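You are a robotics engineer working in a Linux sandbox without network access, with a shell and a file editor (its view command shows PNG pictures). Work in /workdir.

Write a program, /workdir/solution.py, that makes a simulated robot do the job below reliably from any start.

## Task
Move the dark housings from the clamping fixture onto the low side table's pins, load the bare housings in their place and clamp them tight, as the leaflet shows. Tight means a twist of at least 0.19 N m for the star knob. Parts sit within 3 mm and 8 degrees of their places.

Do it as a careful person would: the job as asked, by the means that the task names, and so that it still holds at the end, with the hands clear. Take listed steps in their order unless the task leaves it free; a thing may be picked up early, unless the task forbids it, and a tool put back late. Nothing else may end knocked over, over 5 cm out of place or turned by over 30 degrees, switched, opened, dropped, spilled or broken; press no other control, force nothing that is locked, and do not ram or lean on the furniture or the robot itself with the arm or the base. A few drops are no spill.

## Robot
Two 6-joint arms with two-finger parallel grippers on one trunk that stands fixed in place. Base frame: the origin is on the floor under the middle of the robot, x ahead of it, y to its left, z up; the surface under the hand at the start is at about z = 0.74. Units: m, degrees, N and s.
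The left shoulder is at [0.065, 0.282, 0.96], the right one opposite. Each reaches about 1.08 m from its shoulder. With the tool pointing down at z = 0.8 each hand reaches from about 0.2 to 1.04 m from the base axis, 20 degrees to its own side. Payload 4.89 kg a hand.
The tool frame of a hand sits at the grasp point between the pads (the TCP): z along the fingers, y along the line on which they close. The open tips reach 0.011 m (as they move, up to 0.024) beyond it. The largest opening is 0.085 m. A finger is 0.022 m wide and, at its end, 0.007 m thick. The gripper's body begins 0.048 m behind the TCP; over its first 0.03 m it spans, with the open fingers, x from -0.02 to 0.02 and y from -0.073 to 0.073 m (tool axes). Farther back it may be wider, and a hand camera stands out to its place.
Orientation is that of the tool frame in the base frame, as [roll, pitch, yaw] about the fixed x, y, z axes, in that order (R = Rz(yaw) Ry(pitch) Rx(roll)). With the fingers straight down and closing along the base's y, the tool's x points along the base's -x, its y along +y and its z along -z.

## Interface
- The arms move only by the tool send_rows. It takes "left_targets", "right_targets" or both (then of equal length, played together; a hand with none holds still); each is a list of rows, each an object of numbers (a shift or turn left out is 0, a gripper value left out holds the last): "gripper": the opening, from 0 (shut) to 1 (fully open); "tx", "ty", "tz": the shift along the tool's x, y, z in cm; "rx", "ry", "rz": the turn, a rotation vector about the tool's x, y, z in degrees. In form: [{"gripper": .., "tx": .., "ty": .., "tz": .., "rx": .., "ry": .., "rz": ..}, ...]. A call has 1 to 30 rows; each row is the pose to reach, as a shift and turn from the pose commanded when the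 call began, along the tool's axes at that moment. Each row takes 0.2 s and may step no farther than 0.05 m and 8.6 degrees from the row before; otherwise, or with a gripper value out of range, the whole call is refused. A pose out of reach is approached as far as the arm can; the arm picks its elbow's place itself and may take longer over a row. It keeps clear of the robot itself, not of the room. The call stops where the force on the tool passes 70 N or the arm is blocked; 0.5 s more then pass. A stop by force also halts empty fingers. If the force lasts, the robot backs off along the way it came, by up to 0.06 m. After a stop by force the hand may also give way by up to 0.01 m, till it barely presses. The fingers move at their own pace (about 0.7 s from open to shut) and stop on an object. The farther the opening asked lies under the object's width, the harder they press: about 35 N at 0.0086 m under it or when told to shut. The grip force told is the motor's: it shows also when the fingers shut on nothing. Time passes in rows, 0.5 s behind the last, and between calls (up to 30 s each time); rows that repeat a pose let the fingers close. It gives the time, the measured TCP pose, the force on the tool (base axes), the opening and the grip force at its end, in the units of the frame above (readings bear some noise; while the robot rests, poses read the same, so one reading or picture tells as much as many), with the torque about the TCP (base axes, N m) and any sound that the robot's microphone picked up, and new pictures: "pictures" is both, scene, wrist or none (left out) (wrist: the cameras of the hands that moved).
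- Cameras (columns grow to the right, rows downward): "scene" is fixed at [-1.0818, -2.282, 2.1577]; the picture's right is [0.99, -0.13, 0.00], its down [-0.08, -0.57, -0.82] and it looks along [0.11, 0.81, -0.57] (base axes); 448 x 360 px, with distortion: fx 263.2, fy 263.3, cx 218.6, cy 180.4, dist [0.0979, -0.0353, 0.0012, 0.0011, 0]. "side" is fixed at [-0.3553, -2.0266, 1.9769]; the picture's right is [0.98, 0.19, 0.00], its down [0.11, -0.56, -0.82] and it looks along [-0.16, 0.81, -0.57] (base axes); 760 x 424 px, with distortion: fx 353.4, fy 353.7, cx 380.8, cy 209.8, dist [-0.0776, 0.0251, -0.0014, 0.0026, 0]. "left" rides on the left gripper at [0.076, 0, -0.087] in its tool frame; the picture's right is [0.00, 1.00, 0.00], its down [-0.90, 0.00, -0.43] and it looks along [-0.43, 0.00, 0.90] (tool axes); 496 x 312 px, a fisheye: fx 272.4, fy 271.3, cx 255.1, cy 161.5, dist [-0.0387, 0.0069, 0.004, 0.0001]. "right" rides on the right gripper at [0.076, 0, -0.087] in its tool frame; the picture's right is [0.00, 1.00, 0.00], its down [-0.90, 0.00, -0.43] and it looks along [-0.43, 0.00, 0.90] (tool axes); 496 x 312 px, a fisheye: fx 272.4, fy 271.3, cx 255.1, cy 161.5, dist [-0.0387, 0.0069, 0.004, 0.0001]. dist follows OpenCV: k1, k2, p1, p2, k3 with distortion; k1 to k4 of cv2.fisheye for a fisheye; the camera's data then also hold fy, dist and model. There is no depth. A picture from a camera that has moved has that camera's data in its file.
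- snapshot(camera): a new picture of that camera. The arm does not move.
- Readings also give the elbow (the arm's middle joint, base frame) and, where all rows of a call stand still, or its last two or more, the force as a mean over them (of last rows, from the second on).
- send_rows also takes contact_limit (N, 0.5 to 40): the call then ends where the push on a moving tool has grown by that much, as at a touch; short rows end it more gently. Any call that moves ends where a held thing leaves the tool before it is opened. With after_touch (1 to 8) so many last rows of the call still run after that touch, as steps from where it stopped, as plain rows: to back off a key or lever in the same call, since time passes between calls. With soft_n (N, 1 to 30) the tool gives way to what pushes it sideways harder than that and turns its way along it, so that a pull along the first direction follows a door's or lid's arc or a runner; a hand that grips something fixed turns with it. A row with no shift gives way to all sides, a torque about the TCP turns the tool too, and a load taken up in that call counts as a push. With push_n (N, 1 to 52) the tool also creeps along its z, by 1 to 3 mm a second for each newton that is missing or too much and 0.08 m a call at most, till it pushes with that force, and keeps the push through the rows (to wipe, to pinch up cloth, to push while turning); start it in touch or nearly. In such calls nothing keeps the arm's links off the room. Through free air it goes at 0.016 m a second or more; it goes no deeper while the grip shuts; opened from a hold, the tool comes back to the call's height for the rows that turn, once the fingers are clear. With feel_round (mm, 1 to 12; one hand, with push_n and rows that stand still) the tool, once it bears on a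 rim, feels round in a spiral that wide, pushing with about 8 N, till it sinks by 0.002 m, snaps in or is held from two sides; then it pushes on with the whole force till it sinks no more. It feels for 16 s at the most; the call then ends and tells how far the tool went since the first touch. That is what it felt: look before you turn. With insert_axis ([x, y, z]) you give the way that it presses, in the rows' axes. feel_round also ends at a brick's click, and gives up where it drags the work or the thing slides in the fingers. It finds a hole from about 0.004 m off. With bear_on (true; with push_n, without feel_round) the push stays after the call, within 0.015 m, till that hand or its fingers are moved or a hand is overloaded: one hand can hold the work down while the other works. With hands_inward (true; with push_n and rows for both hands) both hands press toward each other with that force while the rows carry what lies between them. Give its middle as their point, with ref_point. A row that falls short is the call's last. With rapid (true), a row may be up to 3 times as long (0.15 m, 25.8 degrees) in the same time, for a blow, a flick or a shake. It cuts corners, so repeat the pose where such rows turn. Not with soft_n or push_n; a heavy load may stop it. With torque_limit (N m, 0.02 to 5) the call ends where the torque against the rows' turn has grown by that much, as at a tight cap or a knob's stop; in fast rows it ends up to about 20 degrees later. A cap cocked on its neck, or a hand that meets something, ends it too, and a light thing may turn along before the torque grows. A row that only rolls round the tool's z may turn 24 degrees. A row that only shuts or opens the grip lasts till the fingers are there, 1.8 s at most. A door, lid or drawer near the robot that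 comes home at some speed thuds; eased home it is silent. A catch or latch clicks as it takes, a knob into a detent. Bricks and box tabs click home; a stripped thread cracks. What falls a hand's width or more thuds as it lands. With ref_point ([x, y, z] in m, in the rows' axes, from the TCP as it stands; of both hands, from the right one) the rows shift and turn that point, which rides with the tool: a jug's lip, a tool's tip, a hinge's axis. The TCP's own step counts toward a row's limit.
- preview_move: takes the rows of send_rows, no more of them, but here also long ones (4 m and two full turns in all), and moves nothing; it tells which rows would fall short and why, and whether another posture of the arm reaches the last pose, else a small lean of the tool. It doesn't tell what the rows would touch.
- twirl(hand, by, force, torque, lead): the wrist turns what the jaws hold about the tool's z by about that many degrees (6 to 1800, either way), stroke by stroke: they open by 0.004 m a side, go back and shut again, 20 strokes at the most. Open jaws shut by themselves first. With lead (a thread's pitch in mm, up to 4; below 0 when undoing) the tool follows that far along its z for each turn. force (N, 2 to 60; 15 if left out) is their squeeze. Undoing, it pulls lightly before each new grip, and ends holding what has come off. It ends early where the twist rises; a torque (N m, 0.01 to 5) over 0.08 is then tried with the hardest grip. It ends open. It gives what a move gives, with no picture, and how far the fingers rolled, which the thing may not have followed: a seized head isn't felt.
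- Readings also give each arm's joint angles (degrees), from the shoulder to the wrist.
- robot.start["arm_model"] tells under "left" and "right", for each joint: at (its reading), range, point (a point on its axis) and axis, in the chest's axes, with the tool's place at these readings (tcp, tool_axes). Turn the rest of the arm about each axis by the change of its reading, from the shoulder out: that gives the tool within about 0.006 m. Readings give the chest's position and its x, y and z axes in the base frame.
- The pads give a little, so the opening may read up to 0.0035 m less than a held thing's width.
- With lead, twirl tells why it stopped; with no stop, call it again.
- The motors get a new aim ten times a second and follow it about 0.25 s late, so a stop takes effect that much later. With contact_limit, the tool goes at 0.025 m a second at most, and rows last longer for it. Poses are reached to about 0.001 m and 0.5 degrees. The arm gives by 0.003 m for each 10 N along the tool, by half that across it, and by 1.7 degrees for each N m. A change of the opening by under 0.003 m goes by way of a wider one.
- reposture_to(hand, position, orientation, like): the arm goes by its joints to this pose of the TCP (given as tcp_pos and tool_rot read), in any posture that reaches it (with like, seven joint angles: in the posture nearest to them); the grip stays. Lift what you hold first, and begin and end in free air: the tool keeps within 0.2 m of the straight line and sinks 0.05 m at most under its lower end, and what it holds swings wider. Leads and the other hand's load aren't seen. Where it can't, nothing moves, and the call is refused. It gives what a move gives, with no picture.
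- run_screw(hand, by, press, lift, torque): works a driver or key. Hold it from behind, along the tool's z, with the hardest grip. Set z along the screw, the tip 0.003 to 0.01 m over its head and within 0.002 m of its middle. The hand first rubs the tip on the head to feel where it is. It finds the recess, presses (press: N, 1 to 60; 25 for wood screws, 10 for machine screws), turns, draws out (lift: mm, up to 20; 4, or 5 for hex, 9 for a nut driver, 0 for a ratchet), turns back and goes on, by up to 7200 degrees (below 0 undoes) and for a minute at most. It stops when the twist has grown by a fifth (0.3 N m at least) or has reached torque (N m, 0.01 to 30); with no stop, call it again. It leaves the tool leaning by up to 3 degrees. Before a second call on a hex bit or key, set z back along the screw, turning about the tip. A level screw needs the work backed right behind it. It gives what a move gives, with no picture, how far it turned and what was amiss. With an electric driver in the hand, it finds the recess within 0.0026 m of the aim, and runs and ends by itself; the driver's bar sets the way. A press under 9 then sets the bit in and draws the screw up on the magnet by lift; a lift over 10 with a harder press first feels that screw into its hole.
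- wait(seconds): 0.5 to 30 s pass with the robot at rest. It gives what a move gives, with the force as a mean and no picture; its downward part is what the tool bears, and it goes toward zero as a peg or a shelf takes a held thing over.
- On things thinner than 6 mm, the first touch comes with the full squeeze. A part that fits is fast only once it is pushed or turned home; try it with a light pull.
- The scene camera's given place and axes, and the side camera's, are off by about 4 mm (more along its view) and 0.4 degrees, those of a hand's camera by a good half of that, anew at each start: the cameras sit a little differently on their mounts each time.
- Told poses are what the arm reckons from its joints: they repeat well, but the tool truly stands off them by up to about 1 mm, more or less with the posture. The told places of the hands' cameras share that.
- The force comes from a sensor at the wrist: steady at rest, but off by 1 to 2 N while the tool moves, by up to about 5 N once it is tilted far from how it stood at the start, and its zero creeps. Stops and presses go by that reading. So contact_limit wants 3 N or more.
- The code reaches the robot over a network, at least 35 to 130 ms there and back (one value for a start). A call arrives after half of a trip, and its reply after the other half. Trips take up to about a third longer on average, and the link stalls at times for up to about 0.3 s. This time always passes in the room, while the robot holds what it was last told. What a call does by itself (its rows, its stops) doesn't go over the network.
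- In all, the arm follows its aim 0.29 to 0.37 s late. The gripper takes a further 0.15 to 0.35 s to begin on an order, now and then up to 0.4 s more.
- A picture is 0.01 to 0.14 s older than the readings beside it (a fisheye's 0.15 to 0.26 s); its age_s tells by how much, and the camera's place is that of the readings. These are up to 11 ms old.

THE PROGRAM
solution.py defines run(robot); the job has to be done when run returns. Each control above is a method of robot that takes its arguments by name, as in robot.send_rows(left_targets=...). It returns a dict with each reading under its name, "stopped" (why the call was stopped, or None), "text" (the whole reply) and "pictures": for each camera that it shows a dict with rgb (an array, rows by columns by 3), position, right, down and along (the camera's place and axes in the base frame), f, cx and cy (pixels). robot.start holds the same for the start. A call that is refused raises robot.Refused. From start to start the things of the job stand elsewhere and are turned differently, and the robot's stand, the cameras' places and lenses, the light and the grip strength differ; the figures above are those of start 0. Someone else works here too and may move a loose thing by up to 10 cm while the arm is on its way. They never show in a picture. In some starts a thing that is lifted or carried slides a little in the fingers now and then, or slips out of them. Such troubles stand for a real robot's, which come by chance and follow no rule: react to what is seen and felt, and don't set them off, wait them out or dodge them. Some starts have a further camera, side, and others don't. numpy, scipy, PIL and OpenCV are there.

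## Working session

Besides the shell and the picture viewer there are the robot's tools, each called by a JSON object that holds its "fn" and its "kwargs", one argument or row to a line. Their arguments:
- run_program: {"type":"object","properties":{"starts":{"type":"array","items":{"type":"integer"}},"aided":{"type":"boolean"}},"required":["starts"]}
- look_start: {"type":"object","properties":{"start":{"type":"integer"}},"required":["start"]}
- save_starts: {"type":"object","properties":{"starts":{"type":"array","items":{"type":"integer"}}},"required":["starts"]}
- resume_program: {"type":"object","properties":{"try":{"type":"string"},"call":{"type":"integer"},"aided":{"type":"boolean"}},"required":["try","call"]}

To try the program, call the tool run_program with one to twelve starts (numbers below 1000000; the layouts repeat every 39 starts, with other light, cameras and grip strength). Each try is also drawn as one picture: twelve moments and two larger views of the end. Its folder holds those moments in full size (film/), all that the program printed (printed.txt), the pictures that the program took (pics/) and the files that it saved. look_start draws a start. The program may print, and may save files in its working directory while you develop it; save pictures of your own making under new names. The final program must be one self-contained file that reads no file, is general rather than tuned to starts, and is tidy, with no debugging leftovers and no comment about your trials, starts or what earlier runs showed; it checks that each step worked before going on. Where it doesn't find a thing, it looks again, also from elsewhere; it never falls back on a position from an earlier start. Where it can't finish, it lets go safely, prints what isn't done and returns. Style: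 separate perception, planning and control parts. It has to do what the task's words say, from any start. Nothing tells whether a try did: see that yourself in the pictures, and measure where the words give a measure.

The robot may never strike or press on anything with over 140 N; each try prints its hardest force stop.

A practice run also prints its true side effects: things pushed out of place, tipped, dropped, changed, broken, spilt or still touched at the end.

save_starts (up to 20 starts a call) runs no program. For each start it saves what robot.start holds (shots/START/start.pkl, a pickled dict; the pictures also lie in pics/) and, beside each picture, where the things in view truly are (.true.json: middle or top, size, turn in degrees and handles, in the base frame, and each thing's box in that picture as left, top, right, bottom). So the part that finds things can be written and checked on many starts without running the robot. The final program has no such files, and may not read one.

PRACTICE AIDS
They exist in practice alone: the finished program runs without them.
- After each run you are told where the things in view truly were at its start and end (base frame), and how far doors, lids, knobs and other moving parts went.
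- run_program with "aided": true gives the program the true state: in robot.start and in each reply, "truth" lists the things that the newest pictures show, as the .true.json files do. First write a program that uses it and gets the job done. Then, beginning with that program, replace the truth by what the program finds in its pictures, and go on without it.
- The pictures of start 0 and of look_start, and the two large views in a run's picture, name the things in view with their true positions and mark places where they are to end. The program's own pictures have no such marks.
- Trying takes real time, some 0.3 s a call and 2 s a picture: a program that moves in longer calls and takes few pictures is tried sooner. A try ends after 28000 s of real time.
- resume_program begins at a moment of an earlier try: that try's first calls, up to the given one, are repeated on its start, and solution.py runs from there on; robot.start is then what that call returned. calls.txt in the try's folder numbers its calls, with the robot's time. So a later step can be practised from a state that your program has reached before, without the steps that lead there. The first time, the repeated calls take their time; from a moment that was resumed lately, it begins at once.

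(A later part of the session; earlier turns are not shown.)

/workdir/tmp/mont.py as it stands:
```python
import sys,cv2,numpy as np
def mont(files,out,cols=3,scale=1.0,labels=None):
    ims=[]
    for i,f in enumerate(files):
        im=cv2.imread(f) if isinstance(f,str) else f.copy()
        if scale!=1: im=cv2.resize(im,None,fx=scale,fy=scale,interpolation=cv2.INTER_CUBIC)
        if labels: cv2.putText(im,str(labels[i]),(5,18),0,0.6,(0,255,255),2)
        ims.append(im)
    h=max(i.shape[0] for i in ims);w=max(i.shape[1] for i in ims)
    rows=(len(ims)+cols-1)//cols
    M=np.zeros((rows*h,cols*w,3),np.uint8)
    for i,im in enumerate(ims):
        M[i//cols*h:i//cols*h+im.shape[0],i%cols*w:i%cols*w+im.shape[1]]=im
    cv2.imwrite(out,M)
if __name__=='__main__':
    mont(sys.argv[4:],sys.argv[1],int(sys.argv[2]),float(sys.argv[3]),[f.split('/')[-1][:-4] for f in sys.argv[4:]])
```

{"fn": "run_program", "kwargs": {
  "starts": [70033,70010,70037,70038,70039,70040,70041,70042,70043,70044,70045,70046]
}}

```text
start 70033: the program ran to its end; ended at 956 s after 338 calls; force stops 0; side effects: none; picture: runs/030_start70033/film.png
truly, at the start (base frame, m): small bare housing middle [0.783, -0.132, 0.782], turned 79.0 degrees; small dark housing middle [0.495, -0.333, 0.782], turned 77.0 degrees; small bare housing middle [0.872, 0.099, 0.782], turned 125.0 degrees; small dark housing middle [0.803, -0.277, 0.782], turned 98.0 degrees; small bare housing middle [0.541, 0.029, 0.782], turned 175.0 degrees; small dark housing middle [0.484, -0.126, 0.782], turned 52.0 degrees; small bare housing middle [0.642, 0.111, 0.782], turned 93.0 degrees; small dark housing middle [0.624, -0.163, 0.796], turned 65.0 degrees; clamp spider middle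 [0.66, 0.294, 0.75], turned -97.0 degrees; star knob middle [0.815, -0.61, 0.75], turned 122.0 degrees
truly, at the end (base frame, m): small bare housing middle [0.675, -0.198, 0.808], turned 90.0 degrees; small dark housing middle [0.597, -0.475, 0.851], turned -90.0 degrees; small bare housing middle [0.575, -0.302, 0.808], turned -90.0 degrees; small dark housing middle [0.693, -0.593, 0.851], turned -89.0 degrees; small bare housing middle [0.675, -0.302, 0.808], turned -90.0 degrees; small dark housing middle [0.597, -0.593, 0.851], turned -90.0 degrees; small bare housing middle [0.575, -0.198, 0.808], turned 90.0 degrees; small dark housing middle [0.693, -0.475, 0.851], turned -90.0 degrees; clamp spider middle [0.625, -0.25, 0.86], turned 180.0 degrees; star knob middle [0.625, -0.25, 0.88], turned 150.0 degrees
Done: all parts are seated, and the star knob has borne a twist of 0.38 N m.

start 70010: the program ran to its end; ended at 1054 s after 381 calls; force stops 0; side effects: none; picture: runs/030_start70010/film.png
truly, at the start (base frame, m): small bare housing middle [0.774, -0.015, 0.782], turned 65.0 degrees; small dark housing middle [0.725, -0.206, 0.766], turned -94.0 degrees; small bare housing middle [0.648, 0.051, 0.782], turned -180.0 degrees; small dark housing middle [0.58, -0.169, 0.796], turned 109.0 degrees; small bare housing middle [0.627, -0.035, 0.782], turned -6.0 degrees; small dark housing middle [0.45, -0.166, 0.789], turned -68.0 degrees; small bare housing middle [0.481, -0.022, 0.782], turned -46.0 degrees; small dark housing middle [0.451, -0.418, 0.782], turned 100.0 degrees; clamp spider middle [0.551, 0.253, 0.75], turned 119.0 degrees; star knob middle [0.731, -0.711, 0.75], turned 172.0 degrees
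truly, at the end (base frame, m): small bare housing middle [0.625, -0.198, 0.808], turned 90.0 degrees; small dark housing middle [0.643, -0.593, 0.851], turned -90.0 degrees; small bare housing middle [0.525, -0.198, 0.808], turned 90.0 degrees; small dark housing middle [0.547, -0.593, 0.851], turned -90.0 degrees; small bare housing middle [0.525, -0.302, 0.808], turned -90.0 degrees; small dark housing middle [0.643, -0.475, 0.851], turned -90.0 degrees; small bare housing middle [0.625, -0.302, 0.808], turned -90.0 degrees; small dark housing middle [0.547, -0.475, 0.851], turned -90.0 degrees; clamp spider middle [0.575, -0.25, 0.86], turned 90.0 degrees; star knob middle [0.575, -0.25, 0.88], turned -120.0 degrees
Done: all parts are seated, and the star knob has borne a twist of 0.38 N m.

start 70037: the program ran to its end; ended at 978 s after 363 calls; force stops 0; side effects: none; picture: runs/030_start70037/film.png
truly, at the start (base frame, m): small bare housing middle [0.64, 0.068, 0.782], turned 0.0 degrees; small dark housing middle [0.625, -0.098, 0.808], turned 90.0 degrees; small bare housing middle [0.773, 0.109, 0.782], turned -42.0 degrees; small dark housing middle [0.75, -0.11, 0.782], turned 100.0 degrees; small bare housing middle [0.345, -0.077, 0.782], turned -86.0 degrees; small dark housing middle [0.445, -0.108, 0.79], turned -11.0 degrees; small bare housing middle [0.547, 0.19, 0.782], turned 118.0 degrees; small dark housing middle [0.45, -0.221, 0.782], turned 84.0 degrees; clamp spider middle [0.518, 0.338, 0.75], turned -96.0 degrees; star knob middle [0.603, -0.619, 0.75], turned -38.0 degrees; leaflet middle [0.908, -0.213, 0.873], turned -91.0 degrees
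truly, at the end (base frame, m): small bare housing middle [0.525, -0.098, 0.808], turned 90.0 degrees; small dark housing middle [0.547, -0.375, 0.851], turned -90.0 degrees; small bare housing middle [0.625, -0.202, 0.808], turned -90.0 degrees; small dark housing middle [0.643, -0.493, 0.851], turned -90.0 degrees; small bare housing middle [0.525, -0.202, 0.808], turned -90.0 degrees; small dark housing middle [0.643, -0.375, 0.851], turned -91.0 degrees; small bare housing middle [0.625, -0.098, 0.808], turned 90.0 degrees; small dark housing middle [0.547, -0.493, 0.851], turned -90.0 degrees; clamp spider middle [0.575, -0.15, 0.86], turned 180.0 degrees; star knob middle [0.575, -0.15, 0.88], turned 60.0 degrees
Trouble: the right hand didn't get through: stopped in row 4 (right hand): the held thing left the tool; the commanded pose is now the measured one.
Trouble: the right hand didn't get through: stopped in row 5 (right hand): the held thing left the tool; the commanded pose is now the measured one.
Done: all parts are seated, and the star knob has borne a twist of 0.38 N m.

start 70038: the program ran to its end; ended at 1035 s after 383 calls; force stops 0; side effects: none; picture: runs/030_start70038/film.png
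truly, at the start (base frame, m): small bare housing middle [0.333, -0.157, 0.782], turned 176.0 degrees; small dark housing middle [0.744, -0.2, 0.782], turned 27.0 degrees; small bare housing middle [0.682, 0.066, 0.782], turned -130.0 degrees; small dark housing middle [0.447, -0.372, 0.782], turned 52.0 degrees; small bare housing middle [0.527, -0.045, 0.782], turned 13.0 degrees; small dark housing middle [0.746, -0.397, 0.782], turned -157.0 degrees; small bare housing middle [0.723, -0.053, 0.782], turned -29.0 degrees; small dark housing middle [0.582, -0.162, 0.796], turned 32.0 degrees; clamp spider middle [0.454, 0.212, 0.75], turned 171.0 degrees; star knob middle [0.769, -0.596, 0.75], turned -7.0 degrees; leaflet middle [0.914, -0.3, 0.873], turned -90.0 degrees
truly, at the end (base frame, m): small bare housing middle [0.625, -0.198, 0.808], turned 90.0 degrees; small dark housing middle [0.547, -0.593, 0.851], turned -90.0 degrees; small bare housing middle [0.525, -0.302, 0.808], turned -90.0 degrees; small dark housing middle [0.643, -0.593, 0.851], turned -90.0 degrees; small bare housing middle [0.525, -0.198, 0.808], turned 90.0 degrees; small dark housing middle [0.643, -0.475, 0.851], turned -90.0 degrees; small bare housing middle [0.625, -0.302, 0.808], turned -90.0 degrees; small dark housing middle [0.547, -0.475, 0.851], turned -90.0 degrees; clamp spider middle [0.575, -0.25, 0.86], turned 90.0 degrees; star knob middle [0.575, -0.25, 0.88], turned 30.0 degrees
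Trouble: the bare housing isn't where it was expected.
Trouble: the right hand didn't get through: stopped in row 5 (right hand): the held thing left the tool; the commanded pose is now the measured one.
Trouble: the right hand didn't get through: stopped in row 5 (right hand): the held thing left the tool; the commanded pose is now the measured one.
Done: all parts are seated, and the star knob has borne a twist of 0.38 N m.

start 70039: the program ran to its end; ended at 870 s after 321 calls; force stops 0; side effects: none; picture: runs/030_start70039/film.png
truly, at the start (base frame, m): small bare housing middle [0.765, 0.141, 0.782], turned 52.0 degrees; small dark housing middle [0.751, -0.005, 0.782], turned -81.0 degrees; small bare housing middle [0.772, 0.272, 0.782], turned 118.0 degrees; small dark housing middle [0.776, -0.125, 0.782], turned -170.0 degrees; small bare housing middle [0.508, 0.082, 0.782], turned -40.0 degrees; small dark housing middle [0.575, -0.048, 0.808], turned 90.0 degrees; small bare housing middle [0.646, 0.124, 0.782], turned -179.0 degrees; small dark housing middle [0.497, -0.167, 0.788], turned 93.0 degrees; clamp spider middle [0.576, 0.26, 0.75], turned -152.0 degrees; star knob middle [0.814, -0.448, 0.75], turned -90.0 degrees
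truly, at the end (base frame, m): small bare housing middle [0.575, -0.152, 0.808], turned -90.0 degrees; small dark housing middle [0.693, -0.325, 0.851], turned -90.0 degrees; small bare housing middle [0.575, -0.048, 0.808], turned 90.0 degrees; small dark housing middle [0.693, -0.443, 0.851], turned -90.0 degrees; small bare housing middle [0.675, -0.152, 0.808], turned -90.0 degrees; small dark housing middle [0.597, -0.325, 0.851], turned -90.0 degrees; small bare housing middle [0.675, -0.048, 0.808], turned 90.0 degrees; small dark housing middle [0.597, -0.443, 0.851], turned -90.0 degrees; clamp spider middle [0.625, -0.1, 0.86], turned -90.0 degrees; star knob middle [0.625, -0.1, 0.88], turned -90.0 degrees
Done: all parts are seated, and the star knob has borne a twist of 0.38 N m.

start 70040: the program ran to its end; ended at 853 s after 314 calls; force stops 0; side effects: none; picture: runs/030_start70040/film.png
truly, at the start (base frame, m): small bare housing middle [0.684, -0.092, 0.782], turned -47.0 degrees; small dark housing middle [0.462, -0.427, 0.782], turned -138.0 degrees; small bare housing middle [0.495, 0.062, 0.782], turned -13.0 degrees; small dark housing middle [0.427, -0.288, 0.782], turned 100.0 degrees; small bare housing middle [0.542, -0.067, 0.782], turned 4.0 degrees; small dark housing middle [0.435, -0.172, 0.782], turned 132.0 degrees; small bare housing middle [0.513, 0.198, 0.782], turned -65.0 degrees; small dark housing middle [0.7, -0.309, 0.79], turned 28.0 degrees; clamp spider middle [0.76, 0.225, 0.75], turned -51.0 degrees; star knob middle [0.667, -0.743, 0.75], turned -77.0 degrees; leaflet middle [0.887, -0.243, 0.873], turned -88.0 degrees
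truly, at the end (base frame, m): small bare housing middle [0.625, -0.302, 0.808], turned -90.0 degrees; small dark housing middle [0.643, -0.593, 0.851], turned -90.0 degrees; small bare housing middle [0.525, -0.302, 0.808], turned -90.0 degrees; small dark housing middle [0.547, -0.593, 0.851], turned -90.0 degrees; small bare housing middle [0.525, -0.198, 0.808], turned 90.0 degrees; small dark housing middle [0.643, -0.475, 0.851], turned -90.0 degrees; small bare housing middle [0.625, -0.198, 0.808], turned 90.0 degrees; small dark housing middle [0.547, -0.475, 0.851], turned -90.0 degrees; clamp spider middle [0.575, -0.25, 0.86], turned -90.0 degrees; star knob middle [0.575, -0.25, 0.88], turned -70.0 degrees
Done: all parts are seated, and the star knob has borne a twist of 0.38 N m.

start 70041: the program ran to its end; ended at 885 s after 328 calls; force stops 0; side effects: none; picture: runs/030_start70041/film.png
truly, at the start (base frame, m): small bare housing middle [0.817, -0.061, 0.782], turned 126.0 degrees; small dark housing middle [0.823, -0.319, 0.782], turned -102.0 degrees; small bare housing middle [0.874, 0.147, 0.782], turned 100.0 degrees; small dark housing middle [0.832, -0.469, 0.782], turned -121.0 degrees; small bare housing middle [0.501, -0.058, 0.782], turned 133.0 degrees; small dark housing middle [0.548, -0.266, 0.782], turned -90.0 degrees; small bare housing middle [0.639, 0.057, 0.782], turned -10.0 degrees; small dark housing middle [0.53, -0.396, 0.782], turned -165.0 degrees; clamp spider middle [0.721, 0.246, 0.75], turned -31.0 degrees; star knob middle [0.619, -0.684, 0.75], turned -74.0 degrees
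truly, at the end (base frame, m): small bare housing middle [0.625, -0.148, 0.808], turned 90.0 degrees; small dark housing middle [0.743, -0.425, 0.851], turned -90.0 degrees; small bare housing middle [0.625, -0.252, 0.808], turned -90.0 degrees; small dark housing middle [0.647, -0.425, 0.851], turned -90.0 degrees; small bare housing middle [0.725, -0.148, 0.808], turned 90.0 degrees; small dark housing middle [0.647, -0.543, 0.851], turned -90.0 degrees; small bare housing middle [0.725, -0.252, 0.808], turned -90.0 degrees; small dark housing middle [0.743, -0.543, 0.851], turned -90.0 degrees; clamp spider middle [0.674, -0.201, 0.86], turned -90.0 degrees; star knob middle [0.675, -0.2, 0.88], turned -30.0 degrees
Trouble: the dark housing isn't where it was expected.
Done: all parts are seated, and the star knob has borne a twist of 0.38 N m.

start 70042: the program ran to its end; ended at 822 s after 307 calls; force stops 0; side effects: none; picture: runs/030_start70042/film.png
truly, at the start (base frame, m): small bare housing middle [0.834, -0.114, 0.782], turned -8.0 degrees; small dark housing middle [0.529, -0.408, 0.782], turned -136.0 degrees; small bare housing middle [0.785, 0.012, 0.782], turned 60.0 degrees; small dark housing middle [0.818, -0.398, 0.789], turned 156.0 degrees; small bare housing middle [0.529, -0.046, 0.782], turned 34.0 degrees; small dark housing middle [0.844, -0.236, 0.782], turned 40.0 degrees; small bare housing middle [0.551, -0.249, 0.782], turned -93.0 degrees; small dark housing middle [0.669, -0.197, 0.796], turned -55.0 degrees; clamp spider middle [0.522, 0.171, 0.75], turned -158.0 degrees; star knob middle [0.874, -0.577, 0.75], turned -106.0 degrees
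truly, at the end (base frame, m): small bare housing middle [0.625, -0.352, 0.808], turned -90.0 degrees; small dark housing middle [0.743, -0.524, 0.851], turned -90.0 degrees; small bare housing middle [0.725, -0.248, 0.808], turned 90.0 degrees; small dark housing middle [0.743, -0.643, 0.851], turned -90.0 degrees; small bare housing middle [0.725, -0.352, 0.808], turned -90.0 degrees; small dark housing middle [0.647, -0.642, 0.851], turned -90.0 degrees; small bare housing middle [0.625, -0.248, 0.808], turned 90.0 degrees; small dark housing middle [0.647, -0.524, 0.851], turned -90.0 degrees; clamp spider middle [0.676, -0.3, 0.86], turned -180.0 degrees; star knob middle [0.675, -0.3, 0.88], turned -100.0 degrees
Done: all parts are seated, and the star knob has borne a twist of 0.38 N m.

start 70043: the program ran to its end; ended at 1617 s after 632 calls; force stops 0; side effects: none; picture: runs/030_start70043/film.png
truly, at the start (base frame, m): small bare housing middle [0.729, -0.011, 0.782], turned 171.0 degrees; small dark housing middle [0.43, -0.137, 0.782], turned 50.0 degrees; small bare housing middle [0.653, 0.121, 0.782], turned -97.0 degrees; small dark housing middle [0.707, -0.162, 0.79], turned 15.0 degrees; small bare housing middle [0.448, 0.254, 0.782], turned -135.0 degrees; small dark housing middle [0.525, -0.098, 0.808], turned 90.0 degrees; small bare housing middle [0.51, 0.028, 0.782], turned -143.0 degrees; small dark housing middle [0.749, -0.319, 0.782], turned -25.0 degrees; clamp spider middle [0.669, 0.334, 0.75], turned 146.0 degrees; star knob middle [0.551, -0.674, 0.75], turned 67.0 degrees
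truly, at the end (base frame, m): small bare housing middle [0.625, -0.098, 0.808], turned 90.0 degrees; small dark housing middle [0.547, -0.375, 0.851], turned -90.0 degrees; small bare housing middle [0.625, -0.202, 0.808], turned -90.0 degrees; small dark housing middle [0.643, -0.493, 0.851], turned -90.0 degrees; small bare housing middle [0.525, -0.202, 0.808], turned -90.0 degrees; small dark housing middle [0.643, -0.375, 0.851], turned -90.0 degrees; small bare housing middle [0.525, -0.098, 0.808], turned 90.0 degrees; small dark housing middle [0.547, -0.493, 0.851], turned -90.0 degrees; clamp spider middle [0.531, -0.042, 0.805], turned 115.0 degrees; star knob middle [0.551, -0.674, 0.75], turned 67.0 degrees
Trouble: the dark housing isn't where it was expected.
Trouble: the left hand didn't get through: stopped in row 15 (left hand): the held thing left the tool; the commanded pose is now the measured one.
Trouble: no spider is in sight.
Trouble: no spider is in sight.
Trouble: no spider is in sight.
Trouble: the spider isn't where it was expected.
Not done: put the spider onto the post; put the star knob onto the stud; tighten the star knob.

start 70044: the program ran to its end; ended at 857 s after 311 calls; force stops 0; side effects: none; picture: runs/030_start70044/film.png
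truly, at the start (base frame, m): small bare housing middle [0.74, 0.067, 0.782], turned -169.0 degrees; small dark housing middle [0.737, -0.34, 0.782], turned 125.0 degrees; small bare housing middle [0.734, 0.215, 0.782], turned 136.0 degrees; small dark housing middle [0.446, -0.266, 0.782], turned 91.0 degrees; small bare housing middle [0.707, -0.061, 0.782], turned -129.0 degrees; small dark housing middle [0.438, 0.011, 0.782], turned -105.0 degrees; small bare housing middle [0.571, 0.086, 0.782], turned 130.0 degrees; small dark housing middle [0.58, -0.184, 0.796], turned -95.0 degrees; clamp spider middle [0.508, 0.292, 0.75], turned -136.0 degrees; star knob middle [0.515, -0.628, 0.75], turned 131.0 degrees
truly, at the end (base frame, m): small bare housing middle [0.525, -0.152, 0.808], turned -90.0 degrees; small dark housing middle [0.547, -0.325, 0.851], turned -90.0 degrees; small bare housing middle [0.525, -0.048, 0.808], turned 90.0 degrees; small dark housing middle [0.547, -0.443, 0.851], turned -90.0 degrees; small bare housing middle [0.625, -0.152, 0.808], turned -89.0 degrees; small dark housing middle [0.643, -0.325, 0.851], turned -90.0 degrees; small bare housing middle [0.625, -0.048, 0.808], turned 90.0 degrees; small dark housing middle [0.643, -0.443, 0.851], turned -90.0 degrees; clamp spider middle [0.575, -0.1, 0.86], turned -180.0 degrees; star knob middle [0.575, -0.1, 0.88], turned 130.0 degrees
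Done: all parts are seated, and the star knob has borne a twist of 0.38 N m.

start 70045: the program ran to its end; ended at 826 s after 310 calls; force stops 0; side effects: none; picture: runs/030_start70045/film.png
truly, at the start (base frame, m): small bare housing middle [0.746, -0.105, 0.782], turned -138.0 degrees; small dark housing middle [0.454, -0.414, 0.782], turned 42.0 degrees; small bare housing middle [0.633, 0.03, 0.782], turned -81.0 degrees; small dark housing middle [0.442, -0.166, 0.79], turned 12.0 degrees; small bare housing middle [0.578, -0.091, 0.782], turned 4.0 degrees; small dark housing middle [0.711, -0.278, 0.782], turned 68.0 degrees; small bare housing middle [0.542, 0.165, 0.782], turned 7.0 degrees; small dark housing middle [0.748, -0.46, 0.782], turned 36.0 degrees; clamp spider middle [0.798, 0.123, 0.75], turned -87.0 degrees; star knob middle [0.781, -0.569, 0.75], turned 130.0 degrees
truly, at the end (base frame, m): small bare housing middle [0.625, -0.198, 0.808], turned 90.0 degrees; small dark housing middle [0.643, -0.475, 0.851], turned -90.0 degrees; small bare housing middle [0.625, -0.302, 0.808], turned -90.0 degrees; small dark housing middle [0.547, -0.475, 0.851], turned -89.0 degrees; small bare housing middle [0.525, -0.198, 0.808], turned 90.0 degrees; small dark housing middle [0.547, -0.593, 0.851], turned -90.0 degrees; small bare housing middle [0.525, -0.302, 0.808], turned -90.0 degrees; small dark housing middle [0.643, -0.593, 0.851], turned -90.0 degrees; clamp spider middle [0.575, -0.25, 0.86], turned -90.0 degrees; star knob middle [0.575, -0.25, 0.88], turned -180.0 degrees
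Done: all parts are seated, and the star knob has borne a twist of 0.38 N m.

start 70046: the program ran to its end; ended at 867 s after 311 calls; force stops 0; side effects: none; picture: runs/030_start70046/film.png
truly, at the start (base frame, m): small bare housing middle [0.79, 0.033, 0.782], turned -135.0 degrees; small dark housing middle [0.626, -0.137, 0.796], turned -125.0 degrees; small bare housing middle [0.597, 0.221, 0.782], turned -30.0 degrees; small dark housing middle [0.794, -0.402, 0.782], turned -112.0 degrees; small bare housing middle [0.67, -0.025, 0.782], turned 179.0 degrees; small dark housing middle [0.634, -0.335, 0.795], turned -29.0 degrees; small bare housing middle [0.619, 0.073, 0.782], turned 4.0 degrees; small dark housing middle [0.488, -0.013, 0.782], turned -96.0 degrees; clamp spider middle [0.767, 0.24, 0.75], turned 156.0 degrees; star knob middle [0.681, -0.685, 0.75], turned -178.0 degrees
truly, at the end (base frame, m): small bare housing middle [0.575, -0.252, 0.808], turned -90.0 degrees; small dark housing middle [0.693, -0.543, 0.851], turned -90.0 degrees; small bare housing middle [0.675, -0.252, 0.808], turned -90.0 degrees; small dark housing middle [0.597, -0.543, 0.851], turned -90.0 degrees; small bare housing middle [0.675, -0.148, 0.808], turned 90.0 degrees; small dark housing middle [0.597, -0.425, 0.851], turned -90.0 degrees; small bare housing middle [0.575, -0.148, 0.808], turned 90.0 degrees; small dark housing middle [0.693, -0.425, 0.851], turned -90.0 degrees; clamp spider middle [0.625, -0.2, 0.86], turned 90.0 degrees; star knob middle [0.625, -0.2, 0.88], turned -171.0 degrees
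Done: all parts are seated, and the star knob has borne a twist of 0.38 N m.
```

```bash
cd /workdir; d=runs/030_start70043; grep -v send_rows $d/calls.txt | tr '\n' '|'; echo; ls $d/pics | grep png | awk -F_ '$1>300' | sed 's/.png//; s/_left/L/; s/_right/R/' | tr '\n' ' '; A=$(ls $d/pics | grep png | awk -F_ -v d=$d/pics '$1>335 {print d"/"$0}' | head -12); python3 tmp/mont.py tmp/m.png 3 1 $A
```

```text
104 252.5 s wait|272 634.0 s wait|273 637.0 s wait|367 892.8 s wait|454 1138.5 s wait|542 1377.5 s wait|
301R 307L 309L 314L 323R 326R 328R 331R 333R 335R 337R 339R 341R 343R 348L 350L 352L 356R 359R 364R 366R 369R 373R 377L 380L 384L 388R 392R 396R 399R 402R 406R 411L 414L 418L 423R 427R 431R 434R 436R 438R 440R 442R 444R 447R 450L 452L 454L 458R 461R 463R 468R 471R 475R 477R 480R 484R 488R 491R 493R 495R 498R 500R 504L 508L 510L 515R 518R 520R 522R 524R 526R 528R 531R 534R 536R 539L 541L 543L 548R 551R 553R 555R 559R 561R 566L 569L 571L 576R 579R 581R 586R 589R 591R 596L 599L 601L 607R 611R 613R 616R 618R 620R 622R 624R 626R 628R 631L 633L 635L 641R 644R 646R 648R 651R 653R 655R 658R 660R 665R 669R 671R 673R 676R 678R 683L 686L 688L 692L 
```

View /workdir/tmp/m.png

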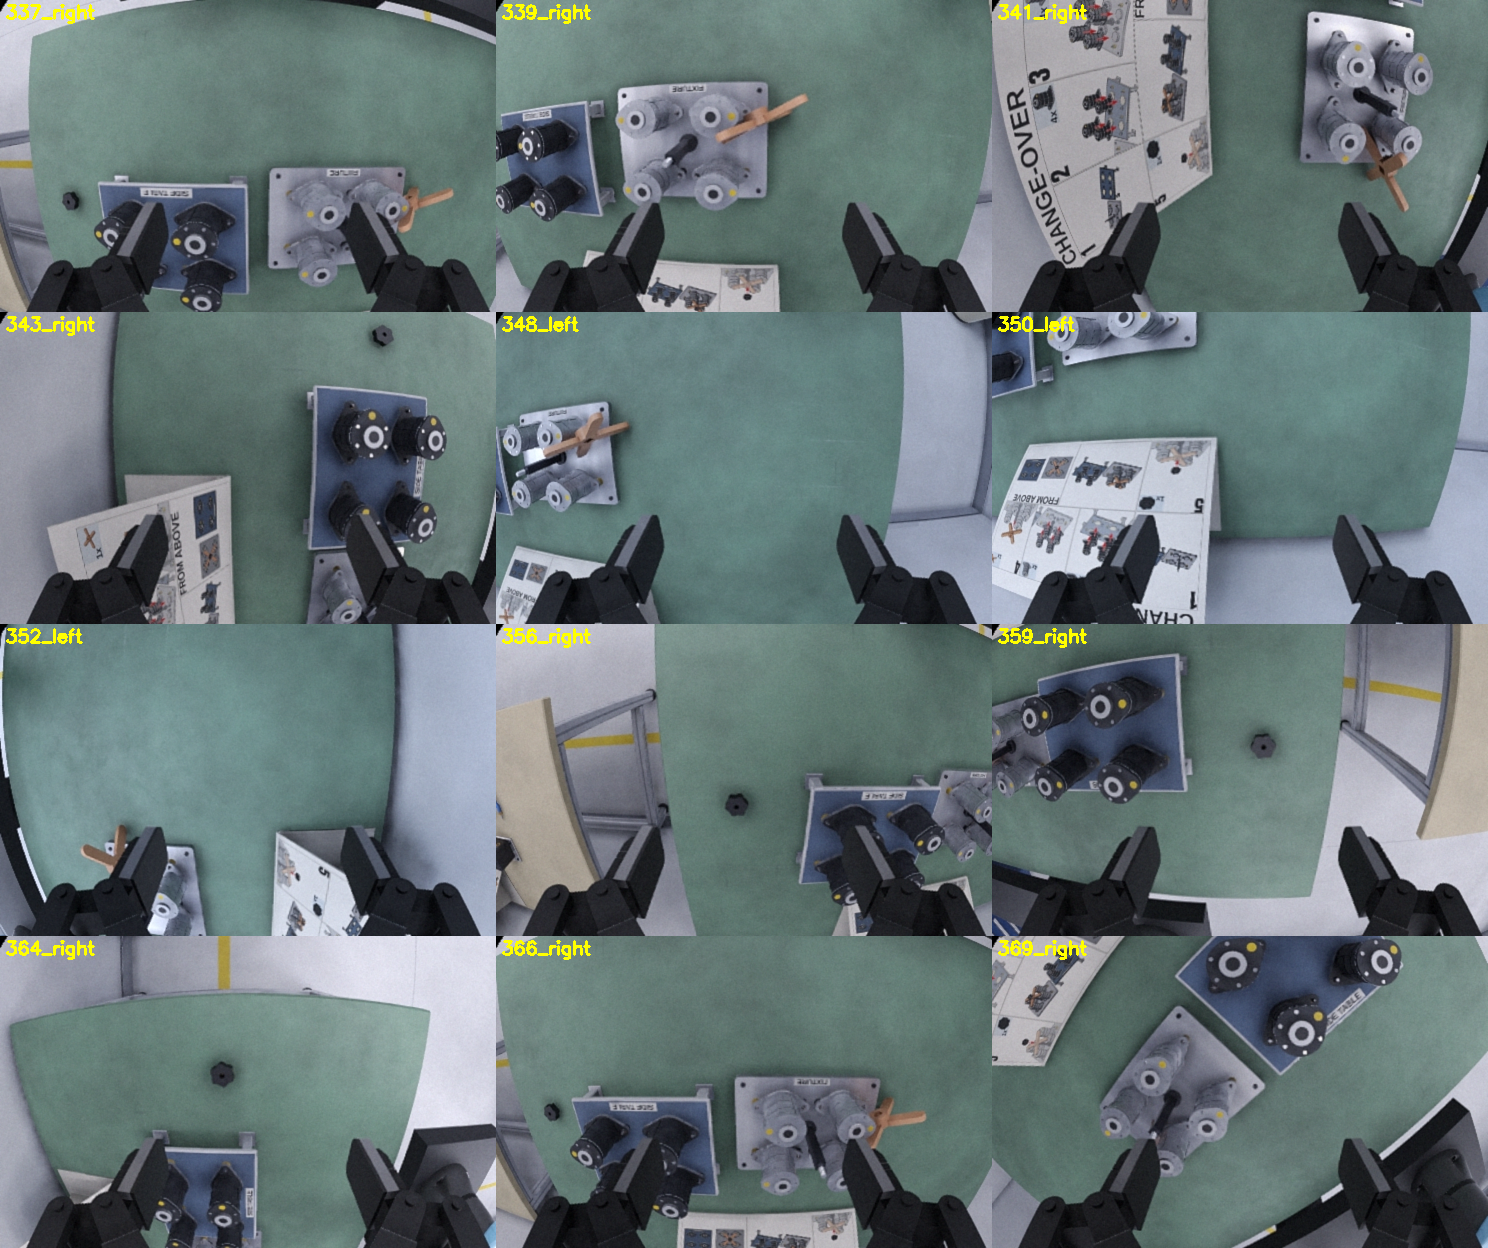

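```bash
cd /workdir; cat src/42_grips.py; sed -n '/^def spider_shape/,/^def knob_shape/p' src/20_shapes.py; sed -n '250,275p' src/20_shapes.py; cat dev/wrap.py
```

```text
# ---------------------------------------------------------------------------------------------
# Planning: ways to hold the parts
# ---------------------------------------------------------------------------------------------

FULL_OPENING = 85 * MM
WIDE, NARROW = 22 * MM, 11 * MM     # by how much the fingers open beyond a part
HOVER = 100 * MM                    # how far behind its grip a hand stops to look
APPROACH = np.array([shift(z=-back * HOVER) for back in (0, 0.12, 0.25, 0.4, 0.55, 0.75, 1)])


@dataclass(eq=False)
class Grip:
    """A way to hold a shape."""
    pose: np.ndarray        # of the tool, in the shape's frame
    width: float            # between the pads when they hold it
    spare: float            # how much wider they open on the way to it
    cost: float
    steady: bool            # good enough to seat the part, not only to carry it

    def points(self, spare=0.0):
        return gripper_points(round(self.width + spare, 3))


def grip_pair(contact, yaw, tilt, back, width, cost, steady):
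    """One grip with a wide and one with a narrow opening; the TCP stays `back` behind the contact."""
    pose = frame(np.multiply(contact, MM)) @ turn("z", yaw) @ turn("y", tilt) @ DOWN @ shift(z=-back * MM)
    return [Grip(pose, width * MM, spare, cost + abs(tilt) / 15 + extra, steady)
            for spare, extra in ((min(WIDE, FULL_OPENING - width * MM), 0.0), (NARROW, 1.5))]


def housing_grips():
    """Grips on the body or the cap, steady where both pads meet the body's round part."""
    holds = [(53, 0, 0.0), (53, 8, 0.7), (42, 0, 0.5), (42, 8, 1.0), (74, 0, 2.5), (74, 11, 3.5)]
    for yaw, tilt, (height, back, cost) in itertools.product(range(0, 360, 15), range(-105, 106, 15), holds):
        if (height < 50 and abs(tilt) < 45) or (height > 70 and abs(tilt) > 30):
            continue
        across = HOUSING_BODY @ turn("z", yaw)[:2, 1]
        middle = HOUSING_BODY[[across.argmin(), across.argmax()]].mean(axis=0)
        askew = min(yaw % 180, -yaw % 180)
        width = np.ptp(across) + 2 * (height > 70)
        yield from grip_pair((*middle, height), yaw, tilt, back, width, cost + askew / 12, askew <= 45)


def knob_grips():
    """Grips on two points of the star, and slanting ones between the points to turn the knob over."""
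    for yaw, tilt, higher in itertools.product(range(30, 390, 60), range(-30, 31, 15), (0, 4)):
        yield from grip_pair((0, 0, 11), yaw, tilt, 15 + higher + abs(tilt) / 6, 35, higher / 4, tilt == 0)
    for yaw, side, (height, tilt) in itertools.product(range(0, 360, 60), (1, -1), ((13, 45), (7, 135))):
        yield from grip_pair((0, 0, height), yaw, side * tilt, 20, 39, 1.0, False)


def spider_grips():
    """Grips in the corners between the arms, and slanting ones on an arm to turn the spider over."""
    for yaw in range(0, 360, 90):
        yield from grip_pair((0, 0, 5), yaw, 0, 18.5, 50, 0.0, True)
        on_arm = carry(turn("z", yaw), np.array([(35.0, 35.0, 5.0)]))[0]
        for side in (1, -1):
            yield from grip_pair(on_arm, yaw + 135 - 90 * side, 135 * side, 18, 20, 1.0 + side / 2, False)


@cache
def grips_of(shape):
    if shape in HOUSINGS:
        return [grip for grip in housing_grips()
                if shape.distance(carry(grip.pose, palm_points(grip)), NEAR).min() > 2 * MM]
    return list(spider_grips() if shape is SPIDER else knob_grips())


def halfway_rests(thing):
    """The turns in which a thing that isn't upright may be set down, to get upright from there."""
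    if thing.shape is KNOB:         # on its side
        return [turn("y", 90) @ turn("z", roll) for roll in range(0, 360, 60)]
    if thing.shape is SPIDER:       # on the tip of one arm, from where it sinks flat
        return [turn("y", -50) @ turn("z", roll) for roll in range(45, 360, 90)]
    return [frame(rotation=thing.pose[:3, :3])]


def palm_points(grip):
    """The gripper's points without those of its pads and their roots, which come close to what it holds."""
    points = grip.points(grip.spare)
    return points[(points[:, 2] < -47 * MM) | (np.abs(points[:, 1]) > (grip.width + grip.spare) / 2 + 3 * MM)]
def spider_shape():
    """A hub with a square hole along x and y, and four arms on the diagonals, flush with its underside."""
    shape = Shape("spider", spacing=7, symmetry=4)
    for x in (49.5, -49.5):
        shape.prism(rounded((x, 49.5, 10), (-x, -49.5, 10)), 0, 10, "top bottom")
    shape.contours = shape.contours[np.hypot(*shape.contours[:, :2].T) > 18 * MM]
    shape.spacing = 4
    shape.prism(disc(0, 0, 18), 0, 20, "top side")
    arms = np.array([(x * share, 49.5 * share) for x in (49.5, -49.5) for share in (-1, -0.7, -0.4, 0.4, 0.7, 1)])
    for face, hub_z, arms_z in ((UP, 20, 10), (-UP, 0, 0)):
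        shape.mark(box(-7, 7, -7, 7), hub_z, face)
        shape.colour(at_height(arms, arms_z), face, TAN, 4)
        shape.colour_ring(disc(0, 0, 13), hub_z, 10, TAN, 1, face)
    return shape


def knob_shape():
LEAFLET = leaflet_shape()

STATIONS = (SIDE_TABLE, FIXTURE, LEAFLET)
HOUSINGS = (DARK_HOUSING, BARE_HOUSING)
PARTS = (*HOUSINGS, SPIDER, KNOB)
EXPECTED = {SIDE_TABLE: 1, FIXTURE: 1, LEAFLET: 1, DARK_HOUSING: 4, BARE_HOUSING: 4, SPIDER: 1, KNOB: 1}

# The half turn after which a part looks much the same as before.
LOOKALIKE = {**dict.fromkeys(HOUSINGS, shift(x=-4 * MM) @ turn("z", 180)),
             SPIDER: shift(z=10 * MM) @ turn("x", 180), KNOB: shift(z=20 * MM) @ turn("x", 180)}

SPIDER_SEAT, KNOB_SEAT = 110 * MM, 138 * MM     # heights on the fixture; the knob's is where its thread starts
KNOB_TRAVEL = 8 * MM
THREAD_LEAD = 1.25 * MM
LEAD_IN = {DARK_HOUSING: 15 * MM, BARE_HOUSING: 15 * MM, SPIDER: 34 * MM, KNOB: 6 * MM}    # from a pin's tip down
LIFT = {DARK_HOUSING: 85 * MM, BARE_HOUSING: 85 * MM, SPIDER: 55 * MM, KNOB: 25 * MM}      # till it is clear


def turns_of(shape):
    """The turns about z in which a shape fits its seat."""
    return np.array([turn("z", yaw) for yaw in range(0, 360, 10 if shape is KNOB else 360 // shape.symmetry)])


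@dataclass(eq=False)
class Thing:
    """A shape at a pose in the base frame."""
# ---- development wrapper ----
import pickle as _pk, time as _tm, os as _os, traceback as _tb
_run=run; _LOG=[]; _OUT=open('dev.txt','w'); _S={}
def _p(*a):
    print(f"[{len(_LOG)} {_S.get('t',0):.0f}s]",*a,file=_OUT,flush=True)
def _ps(t):
    m=t.middle; R=t.pose[:3,:3]
    return f"{t.shape.name} ({m[0]:.4f} {m[1]:.4f} {m[2]:.4f}) yaw {np.degrees(np.arctan2(R[1,0],R[0,0])):.1f} lean {lean_of(t.pose):.1f}"
def _err(t):
    T=_S.get('truth') or []; T=T['things'] if isinstance(T,dict) else T
    T=[x for x in T if t.shape.name in x['name']]
    if not T: return ''
    x=min(T,key=lambda x:np.linalg.norm(t.middle-x['centre'])); R=t.pose[:3,:3]; m=360/t.shape.symmetry
    dy=(np.degrees(np.arctan2(R[1,0],R[0,0]))-x['yaw']-(30 if t.shape is KNOB else 0)+m/2)%m-m/2
    return f"ERR {np.round((t.middle-x['centre'])*1e3,1)} dyaw {dy:.1f} lean {lean_of(t.pose):.1f}/{x['tilt']}"
def _gd(g):
    c=g.pose[:3,1]; return f"yaw{np.degrees(np.arctan2(-c[0],c[1])):.1f} tilt{180-lean_of(g.pose):.1f} at{np.round(g.pose[:3,3]*1e3,1)} sp{g.spare*1e3:.0f}"
class _Rec:
    def __init__(s,r): s._r=r; s.start=r.start; s.Refused=r.Refused; s._keep('start',{},r.start)
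    def _keep(s,n,k,r):
        _S['t']=r.get('t',_S.get('t',0))
        if r.get('truth'): _S['truth']=r['truth']
        d={a:b for a,b in r.items() if a!='text'}; d['pictures']={h:v for h,v in (r.get('pictures') or {}).items() if h in HANDS}; d['call']=(n,k)
        with open('log.pks','ab') as f: _pk.dump(d,f)
        _LOG.append(n)
    def __getattr__(s,n):
        def f(**k):
            r=getattr(s._r,n)(**k); s._keep(n,k,r)
            if r.get('stopped'):
                h='left' if ('left_targets' in k or k.get('hand')=='left') else 'right'
                _p('  stop',r['stopped'][:70],r[h+'_tcp_pos'],'F',r[h+'_wrist_force'],'T',r[h+'_wrist_torque'])
            return r
        return f
def _hook(cls,name,after=None,before=None):
    f=getattr(cls,name)
    def g(self,*a,**k):
        if before: before(self,*a,**k)
        try: r=f(self,*a,**k)
        except Trouble as e:
            if not getattr(e,'told',0): e.told=1; _p('!!',name,e)
            if after and name in('_confirm','_measure_grip'): after(self,None,*a,**k)
            raise
        if after: after(self,r,*a,**k)
        return r
    setattr(cls,name,g)
def _dump(w):
    with open('states.pks','ab') as f: _pk.dump((len(_LOG),[(t.shape.name,t.pose) for t in w.scene.things],{h:w.arms[h].camera.mount for h in HANDS},w.scene.table,w.hold and (w.hold.hand,w.hold.thing.shape.name,w.hold.grip.pose)),f)
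_hook(Worker,'pick',before=lambda w,h:(_dump(w),_p('PICK',h.hand,_ps(h.thing),_gd(h.grip))))
_hook(Worker,'_confirm',lambda w,r,t,v,tol:_p('  confirm',_ps(t),f"fit {w.scene.fit(t,v[-1:]):.2f}",_err(t)))
_hook(Worker,'_measure_grip',lambda w,r,v:w.hold and (_dump(w),_p('  grip',_gd(w.hold.grip),f"w {w.arms[w.hold.hand].width*1e3:.1f} edge {edge_fit(w.hold.thing,[v],[]):.2f}",_err(w.hold.thing))))
_hook(Worker,'_seat',lambda w,r,d:_p('  seated; station',np.round(d.station.pose[:2,3],4)),lambda w,d:_p(' SEAT',np.round(d.pose[:3,3],4),'station',np.round(d.station.pose[:2,3],4)))
_hook(Worker,'_set_down',None,lambda w,d:_p(' RELAY',np.round(d.pose[:3,3],4),f"lean {lean_of(d.pose):.0f}"))
_hook(Worker,'tighten',lambda w,r,h:_p('TIGHT',r,_ps(h.thing),_err(h.thing)))
_hook(Worker,'recover',None,lambda w:_p('RECOVER'))
_hook(Worker,'_move'); _hook(Worker,'place'); _hook(Job,'advance')
_hook(Worker,'look_around',lambda w,r,p:(_dump(w),_p('LOOKED',np.round(p,2),'missing',[m.name for m in w.scene.missing()])))
_hook(Worker,'survey',lambda w,r:(_dump(w),_p('SURVEY missing',[m.name for m in w.scene.missing()])))
def _breakaway(w):
    h=w.planner.best_grip(w.scene.all(KNOB)[0]); a=w.arms[h.hand]; w._reach(h); w._grip(h); z=a.reading[h.hand+'_wrist_torque'][2]
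    for k in range(12):
        a._send(np.array([[0,0,0,0,0,-np.radians(.4)]]*2)); _p('BREAK',round(a.reading[h.hand+'_wrist_torque'][2]-z,2),a.reading[h.hand+'_tool_rot'][2],_err(h.thing))
    w._back_out(h)
_hook(Worker,'_back_out',None,lambda w,h:0)
_so=Arm.set_opening
def _set(a,o):
    was=a.opening; _so(a,o)
    if 0<was<.058 and a.opening>was+.005 and a.reading[a.hand+'_wrist_force'][2]<-1.8: _p('  HANG?',a.reading[a.hand+'_wrist_force'],round(180-lean_of(a.pose)))
Arm.set_opening=_set
_N=int(_os.getcwd().split('start')[-1]) if 'start' in _os.getcwd() else 0
PATIENCE=10
if 2000<=_N<3000:
    _R=np.random.default_rng(_N); _plan={'n':0,'housing':int(_R.integers(0,8)),'spider':1,'star knob':int(_R.random()<.6)}
    _mv=Worker._move
    def _move(w,hand,goal):
        h=w.hold
        if h and h.hand==hand:
            if h.thing.shape in HOUSINGS: go=_plan['n']==_plan['housing']; _plan['n']+=1
            else: go=_plan[h.thing.shape.name]; _plan[h.thing.shape.name]=0
            a=w.arms[hand]; legs=go and w.planner.route(hand,a.pose,goal,h.points,True)
            if legs:
                k=int(len(legs[2])*_R.random()**.6); len(legs[0])>1 and a.follow(legs[0][1:]); a.follow(legs[1][1:]); a.follow(legs[2][:k+1])
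                a.set_opening(a.width+8*MM); a.set_opening(0.); a.wait(1)
                T=_S['truth']; T=T['things'] if isinstance(T,dict) else T
                _p('DROPPED',h.thing.shape.name,'from',a.pose[:3,3].round(3))
                raise Trouble('dropped')
        _mv(w,hand,goal)
    Worker._move=_move
if 5000<=_N<5100:
    _R=np.random.default_rng(_N); _left={'spider':1,'star knob':1}; _ph=Worker._press_home
    def _press(w,goal,lead):
        h=w.hold; a=w.arms[h.hand]
        if _left.get(h.thing.shape.name):
            _left[h.thing.shape.name]=0
            a.follow([shift(*_R.normal(0,.001,2),(lead+.007)*_R.uniform(.7,1))@goal],.005,8)
            a.set_opening(a.width+8*MM); a.set_opening(0.); a.wait(1); _p('DROPPED',h.thing.shape.name,a.pose[:3,3].round(3),a.width)
            raise Trouble('dropped')
        return _ph(w,goal,lead)
    Worker._press_home=_press
if 6000<=_N<6100:
    _ld=Job.load; _todo={SPIDER,KNOB}
    def _load(j,step,seated):
        w=j.worker
        if step.shape in _todo:
            _todo.remove(step.shape); t=w.scene.all(step.shape)[0]; keep=dict(LOOKALIKE); _p('FLIPPING',t.shape.name)
            w.look_around(t.middle[:2]); t=w.scene.all(step.shape)[0]
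            if not w.planner.in_the_open(t): j.move(w.planner.best_hold([t],[]))
            LOOKALIKE.clear(); cf=Worker._confirm; mg=Worker._measure_grip
            Worker._confirm=lambda *a:0; Worker._measure_grip=lambda *a:0
            try:
                t.pose=t.pose@keep[t.shape]
                for _ in range(1+(t.shape is KNOB)):
                    w.planner.in_the_open=lambda t:False
                    j.move(w.planner.best_hold([t],[]))
            except Exception as e: _p('flip failed',repr(e))
            finally: LOOKALIKE.update(keep); Worker._confirm=cf; Worker._measure_grip=mg; del w.planner.in_the_open
            if t in w.scene.things: w.scene.things.remove(t)
            _p('FLIPPED',_err(t)); raise Trouble('flipped')
        _ld(j,step,seated)
    Job.load=_load
if 3000<=_N<3100:
    def _run(robot):
        job=Job(robot); w=job.worker; P=w.planner; w.survey(); R=np.random.default_rng(_N)
        for rep in range(2):
            k=w.scene.all(KNOB)[0]; done=False
            for b,h in P.holds(k):
                if h.grip.width<.038 or P.cramp(h,h.tool,h.grip.spare)>1: continue
                spots=P.spots(k); spots=[spots[i] for i in R.permutation(len(spots))]
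                D=[Drop(shift(*d.pose[:2,3])@shift(z=.001)@rest) for d in spots[:12] for roll in range(0,360,60) for rest in lying(KNOB,[18],roll,R.uniform(0,360,3))]
                D=[d for d in D if tool_lean(d.pose@h.grip.pose)<47]
                d=P.best_drop(h,D)
                if d: done=True; break
            if not done: _p('cannot lay'); return
            w.pick(h); w.travel(h.hand,shift(z=.06)@d.pose@h.grip.pose); w._set_down(d); w._let_go(); w.scene.things.remove(k); w.focus=d.pose[:2,3]; _p('LAID',d.pose[:3,3])
            for _ in range(3):
                try:
                    w.recover(); k=w.scene.all(KNOB)[0]; _p('FOUND',_ps(k),_err(k)); h=P.best_hold([k],[])
                    if h is None: _p('NO HOLD'); return
                    w.pick(h); w.place([])
                    if lean_of(k.pose)<5: break
                except (Trouble,IndexError) as e: _p('trouble',e)
def run(robot):
    t=_tm.process_time()
    try: _run(_Rec(robot))
    except Exception: _p(_tb.format_exc()); raise
    finally: print(f'cpu {_tm.process_time()-t:.0f}s'); _p('END')
```

```bash
cd /workdir
sed -n 1,102p src/10_geometry.py | grep -n "^def \|\"\"\"" | head -50; sed -n '/^class Thing/,$p' src/20_shapes.py; sed -n '/    def colour(/,/    def distance/p' src/20_shapes.py; grep -n "lying(" -r src dev/wrap.py
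```

```text
5:def frame(position=(0.0, 0.0, 0.0), rotation=np.eye(3)):
6:    """A pose as a 4 x 4 matrix, or a stack of them."""
13:def shift(x=0.0, y=0.0, z=0.0):
17:def turn(axis, degrees):
21:def motion(step):
22:    """The pose for a shift and a rotation vector, given as six numbers."""
26:def step_of(pose):
27:    """The shift and the rotation vector of a pose, as six numbers."""
32:def inverse(pose):
36:def carry(pose, points):
37:    """Points given in a frame (or in each of a stack of frames), in that frame's parent."""
41:def nudged(pose, step, pivot):
42:    """A pose shifted and turned about a pivot, all in base axes."""
46:def apart(first, second):
47:    """Distance (m) and angle (degrees) between two poses."""
52:def lean_of(pose):
53:    """Angle (degrees) between a frame's z axis and the upright."""
57:def lowest(poses, points):
58:    """The height of the lowest of some points that ride on a pose, or on each of a stack of poses."""
62:def unit(vectors):
66:def rounded(*circles):
67:    """The anticlockwise convex outline around circles given as (x, y, radius)."""
74:def box(x0, x1, y0, y1):
79:def along(outline, spacing):
80:    """Evenly spaced points on a closed outline, and its direction at each."""
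91:def outward(directions):
92:    """The level outward normals of an anticlockwise outline."""
96:def at_height(points, z):
100:def depth_in(outline, place):
101:    """How far a place lies inside an outline (negative outside)."""
class Thing:
    """A shape at a pose in the base frame."""
    shape: Shape
    pose: np.ndarray
    seated: bool = False        # was felt and seen to go home on a seat

    @property
    def middle(self):
        return carry(self.pose, self.shape.middle[None])[0]

    @property
    def pivot(self):
        return carry(self.pose, self.shape.pivot[None])[0]

    def distance(self, points, limit=NEAR):
        return self.shape.distance(carry(inverse(self.pose), points), limit)
    def colour(self, points, normals, colour, weight):
        """Add surface points of one colour, which share a weight."""
        columns = [np.broadcast_to(normals, points.shape), np.tile((colour, weight / len(points)), (len(points), 1))]
        self.patches = np.vstack([self.patches, np.hstack([points * MM] + columns)])

    def colour_ring(self, outline, z, spacing, colour, weight, normal=UP):
        self.colour(at_height(along(outline, spacing)[0], z), normal, colour, weight)

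    def colour_wall(self, outline, heights, spacing, colour, weight):
        points, directions = along(outline, spacing)
        for z in heights:
            self.colour(at_height(points, z), outward(directions), colour, weight / len(heights))

    def _contour(self, points, direction, face, other_face, crease, place, within=np.inf):
        vectors = [np.broadcast_to(v, points.shape) @ place[:3, :3].T for v in (direction, face, other_face)]
        rows = np.c_[carry(place, points * MM), np.hstack(vectors), np.broadcast_to(crease, len(points)),
                     np.full(len(points), within)]
        self.contours = np.vstack([self.contours, rows])

    @cached_property
    def middle(self):
        return (self.skin.min(axis=0) + self.skin.max(axis=0)) / 2

    @cached_property
    def radius(self):
        return np.linalg.norm(self.skin - self.middle, axis=1).max()

    @cached_property
    def pivot(self):
        """The middle of what shows from above."""
        return np.average(self.patches[:, :3], axis=0, weights=self.patches[:, 7] * (self.patches[:, 5] > 0))

    def distance(self, points, limit):
src/34_scene.py:62:def lying(shape, heights, roll, yaws):
src/34_scene.py:79:        return [leaning] + [lying(shape, (27, 47, 95), roll, yaws) for roll in (61, -61, 121, -121) for yaws in halves]
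src/34_scene.py:81:    return raised + [lying(shape, (18, 36, 82), 0, yaws) for yaws in halves if shape is KNOB]
dev/wrap.py:128:                D=[Drop(shift(*d.pose[:2,3])@shift(z=.001)@rest) for d in spots[:12] for roll in range(0,360,60) for rest in lying(KNOB,[18],roll,R.uniform(0,360,3))]
```

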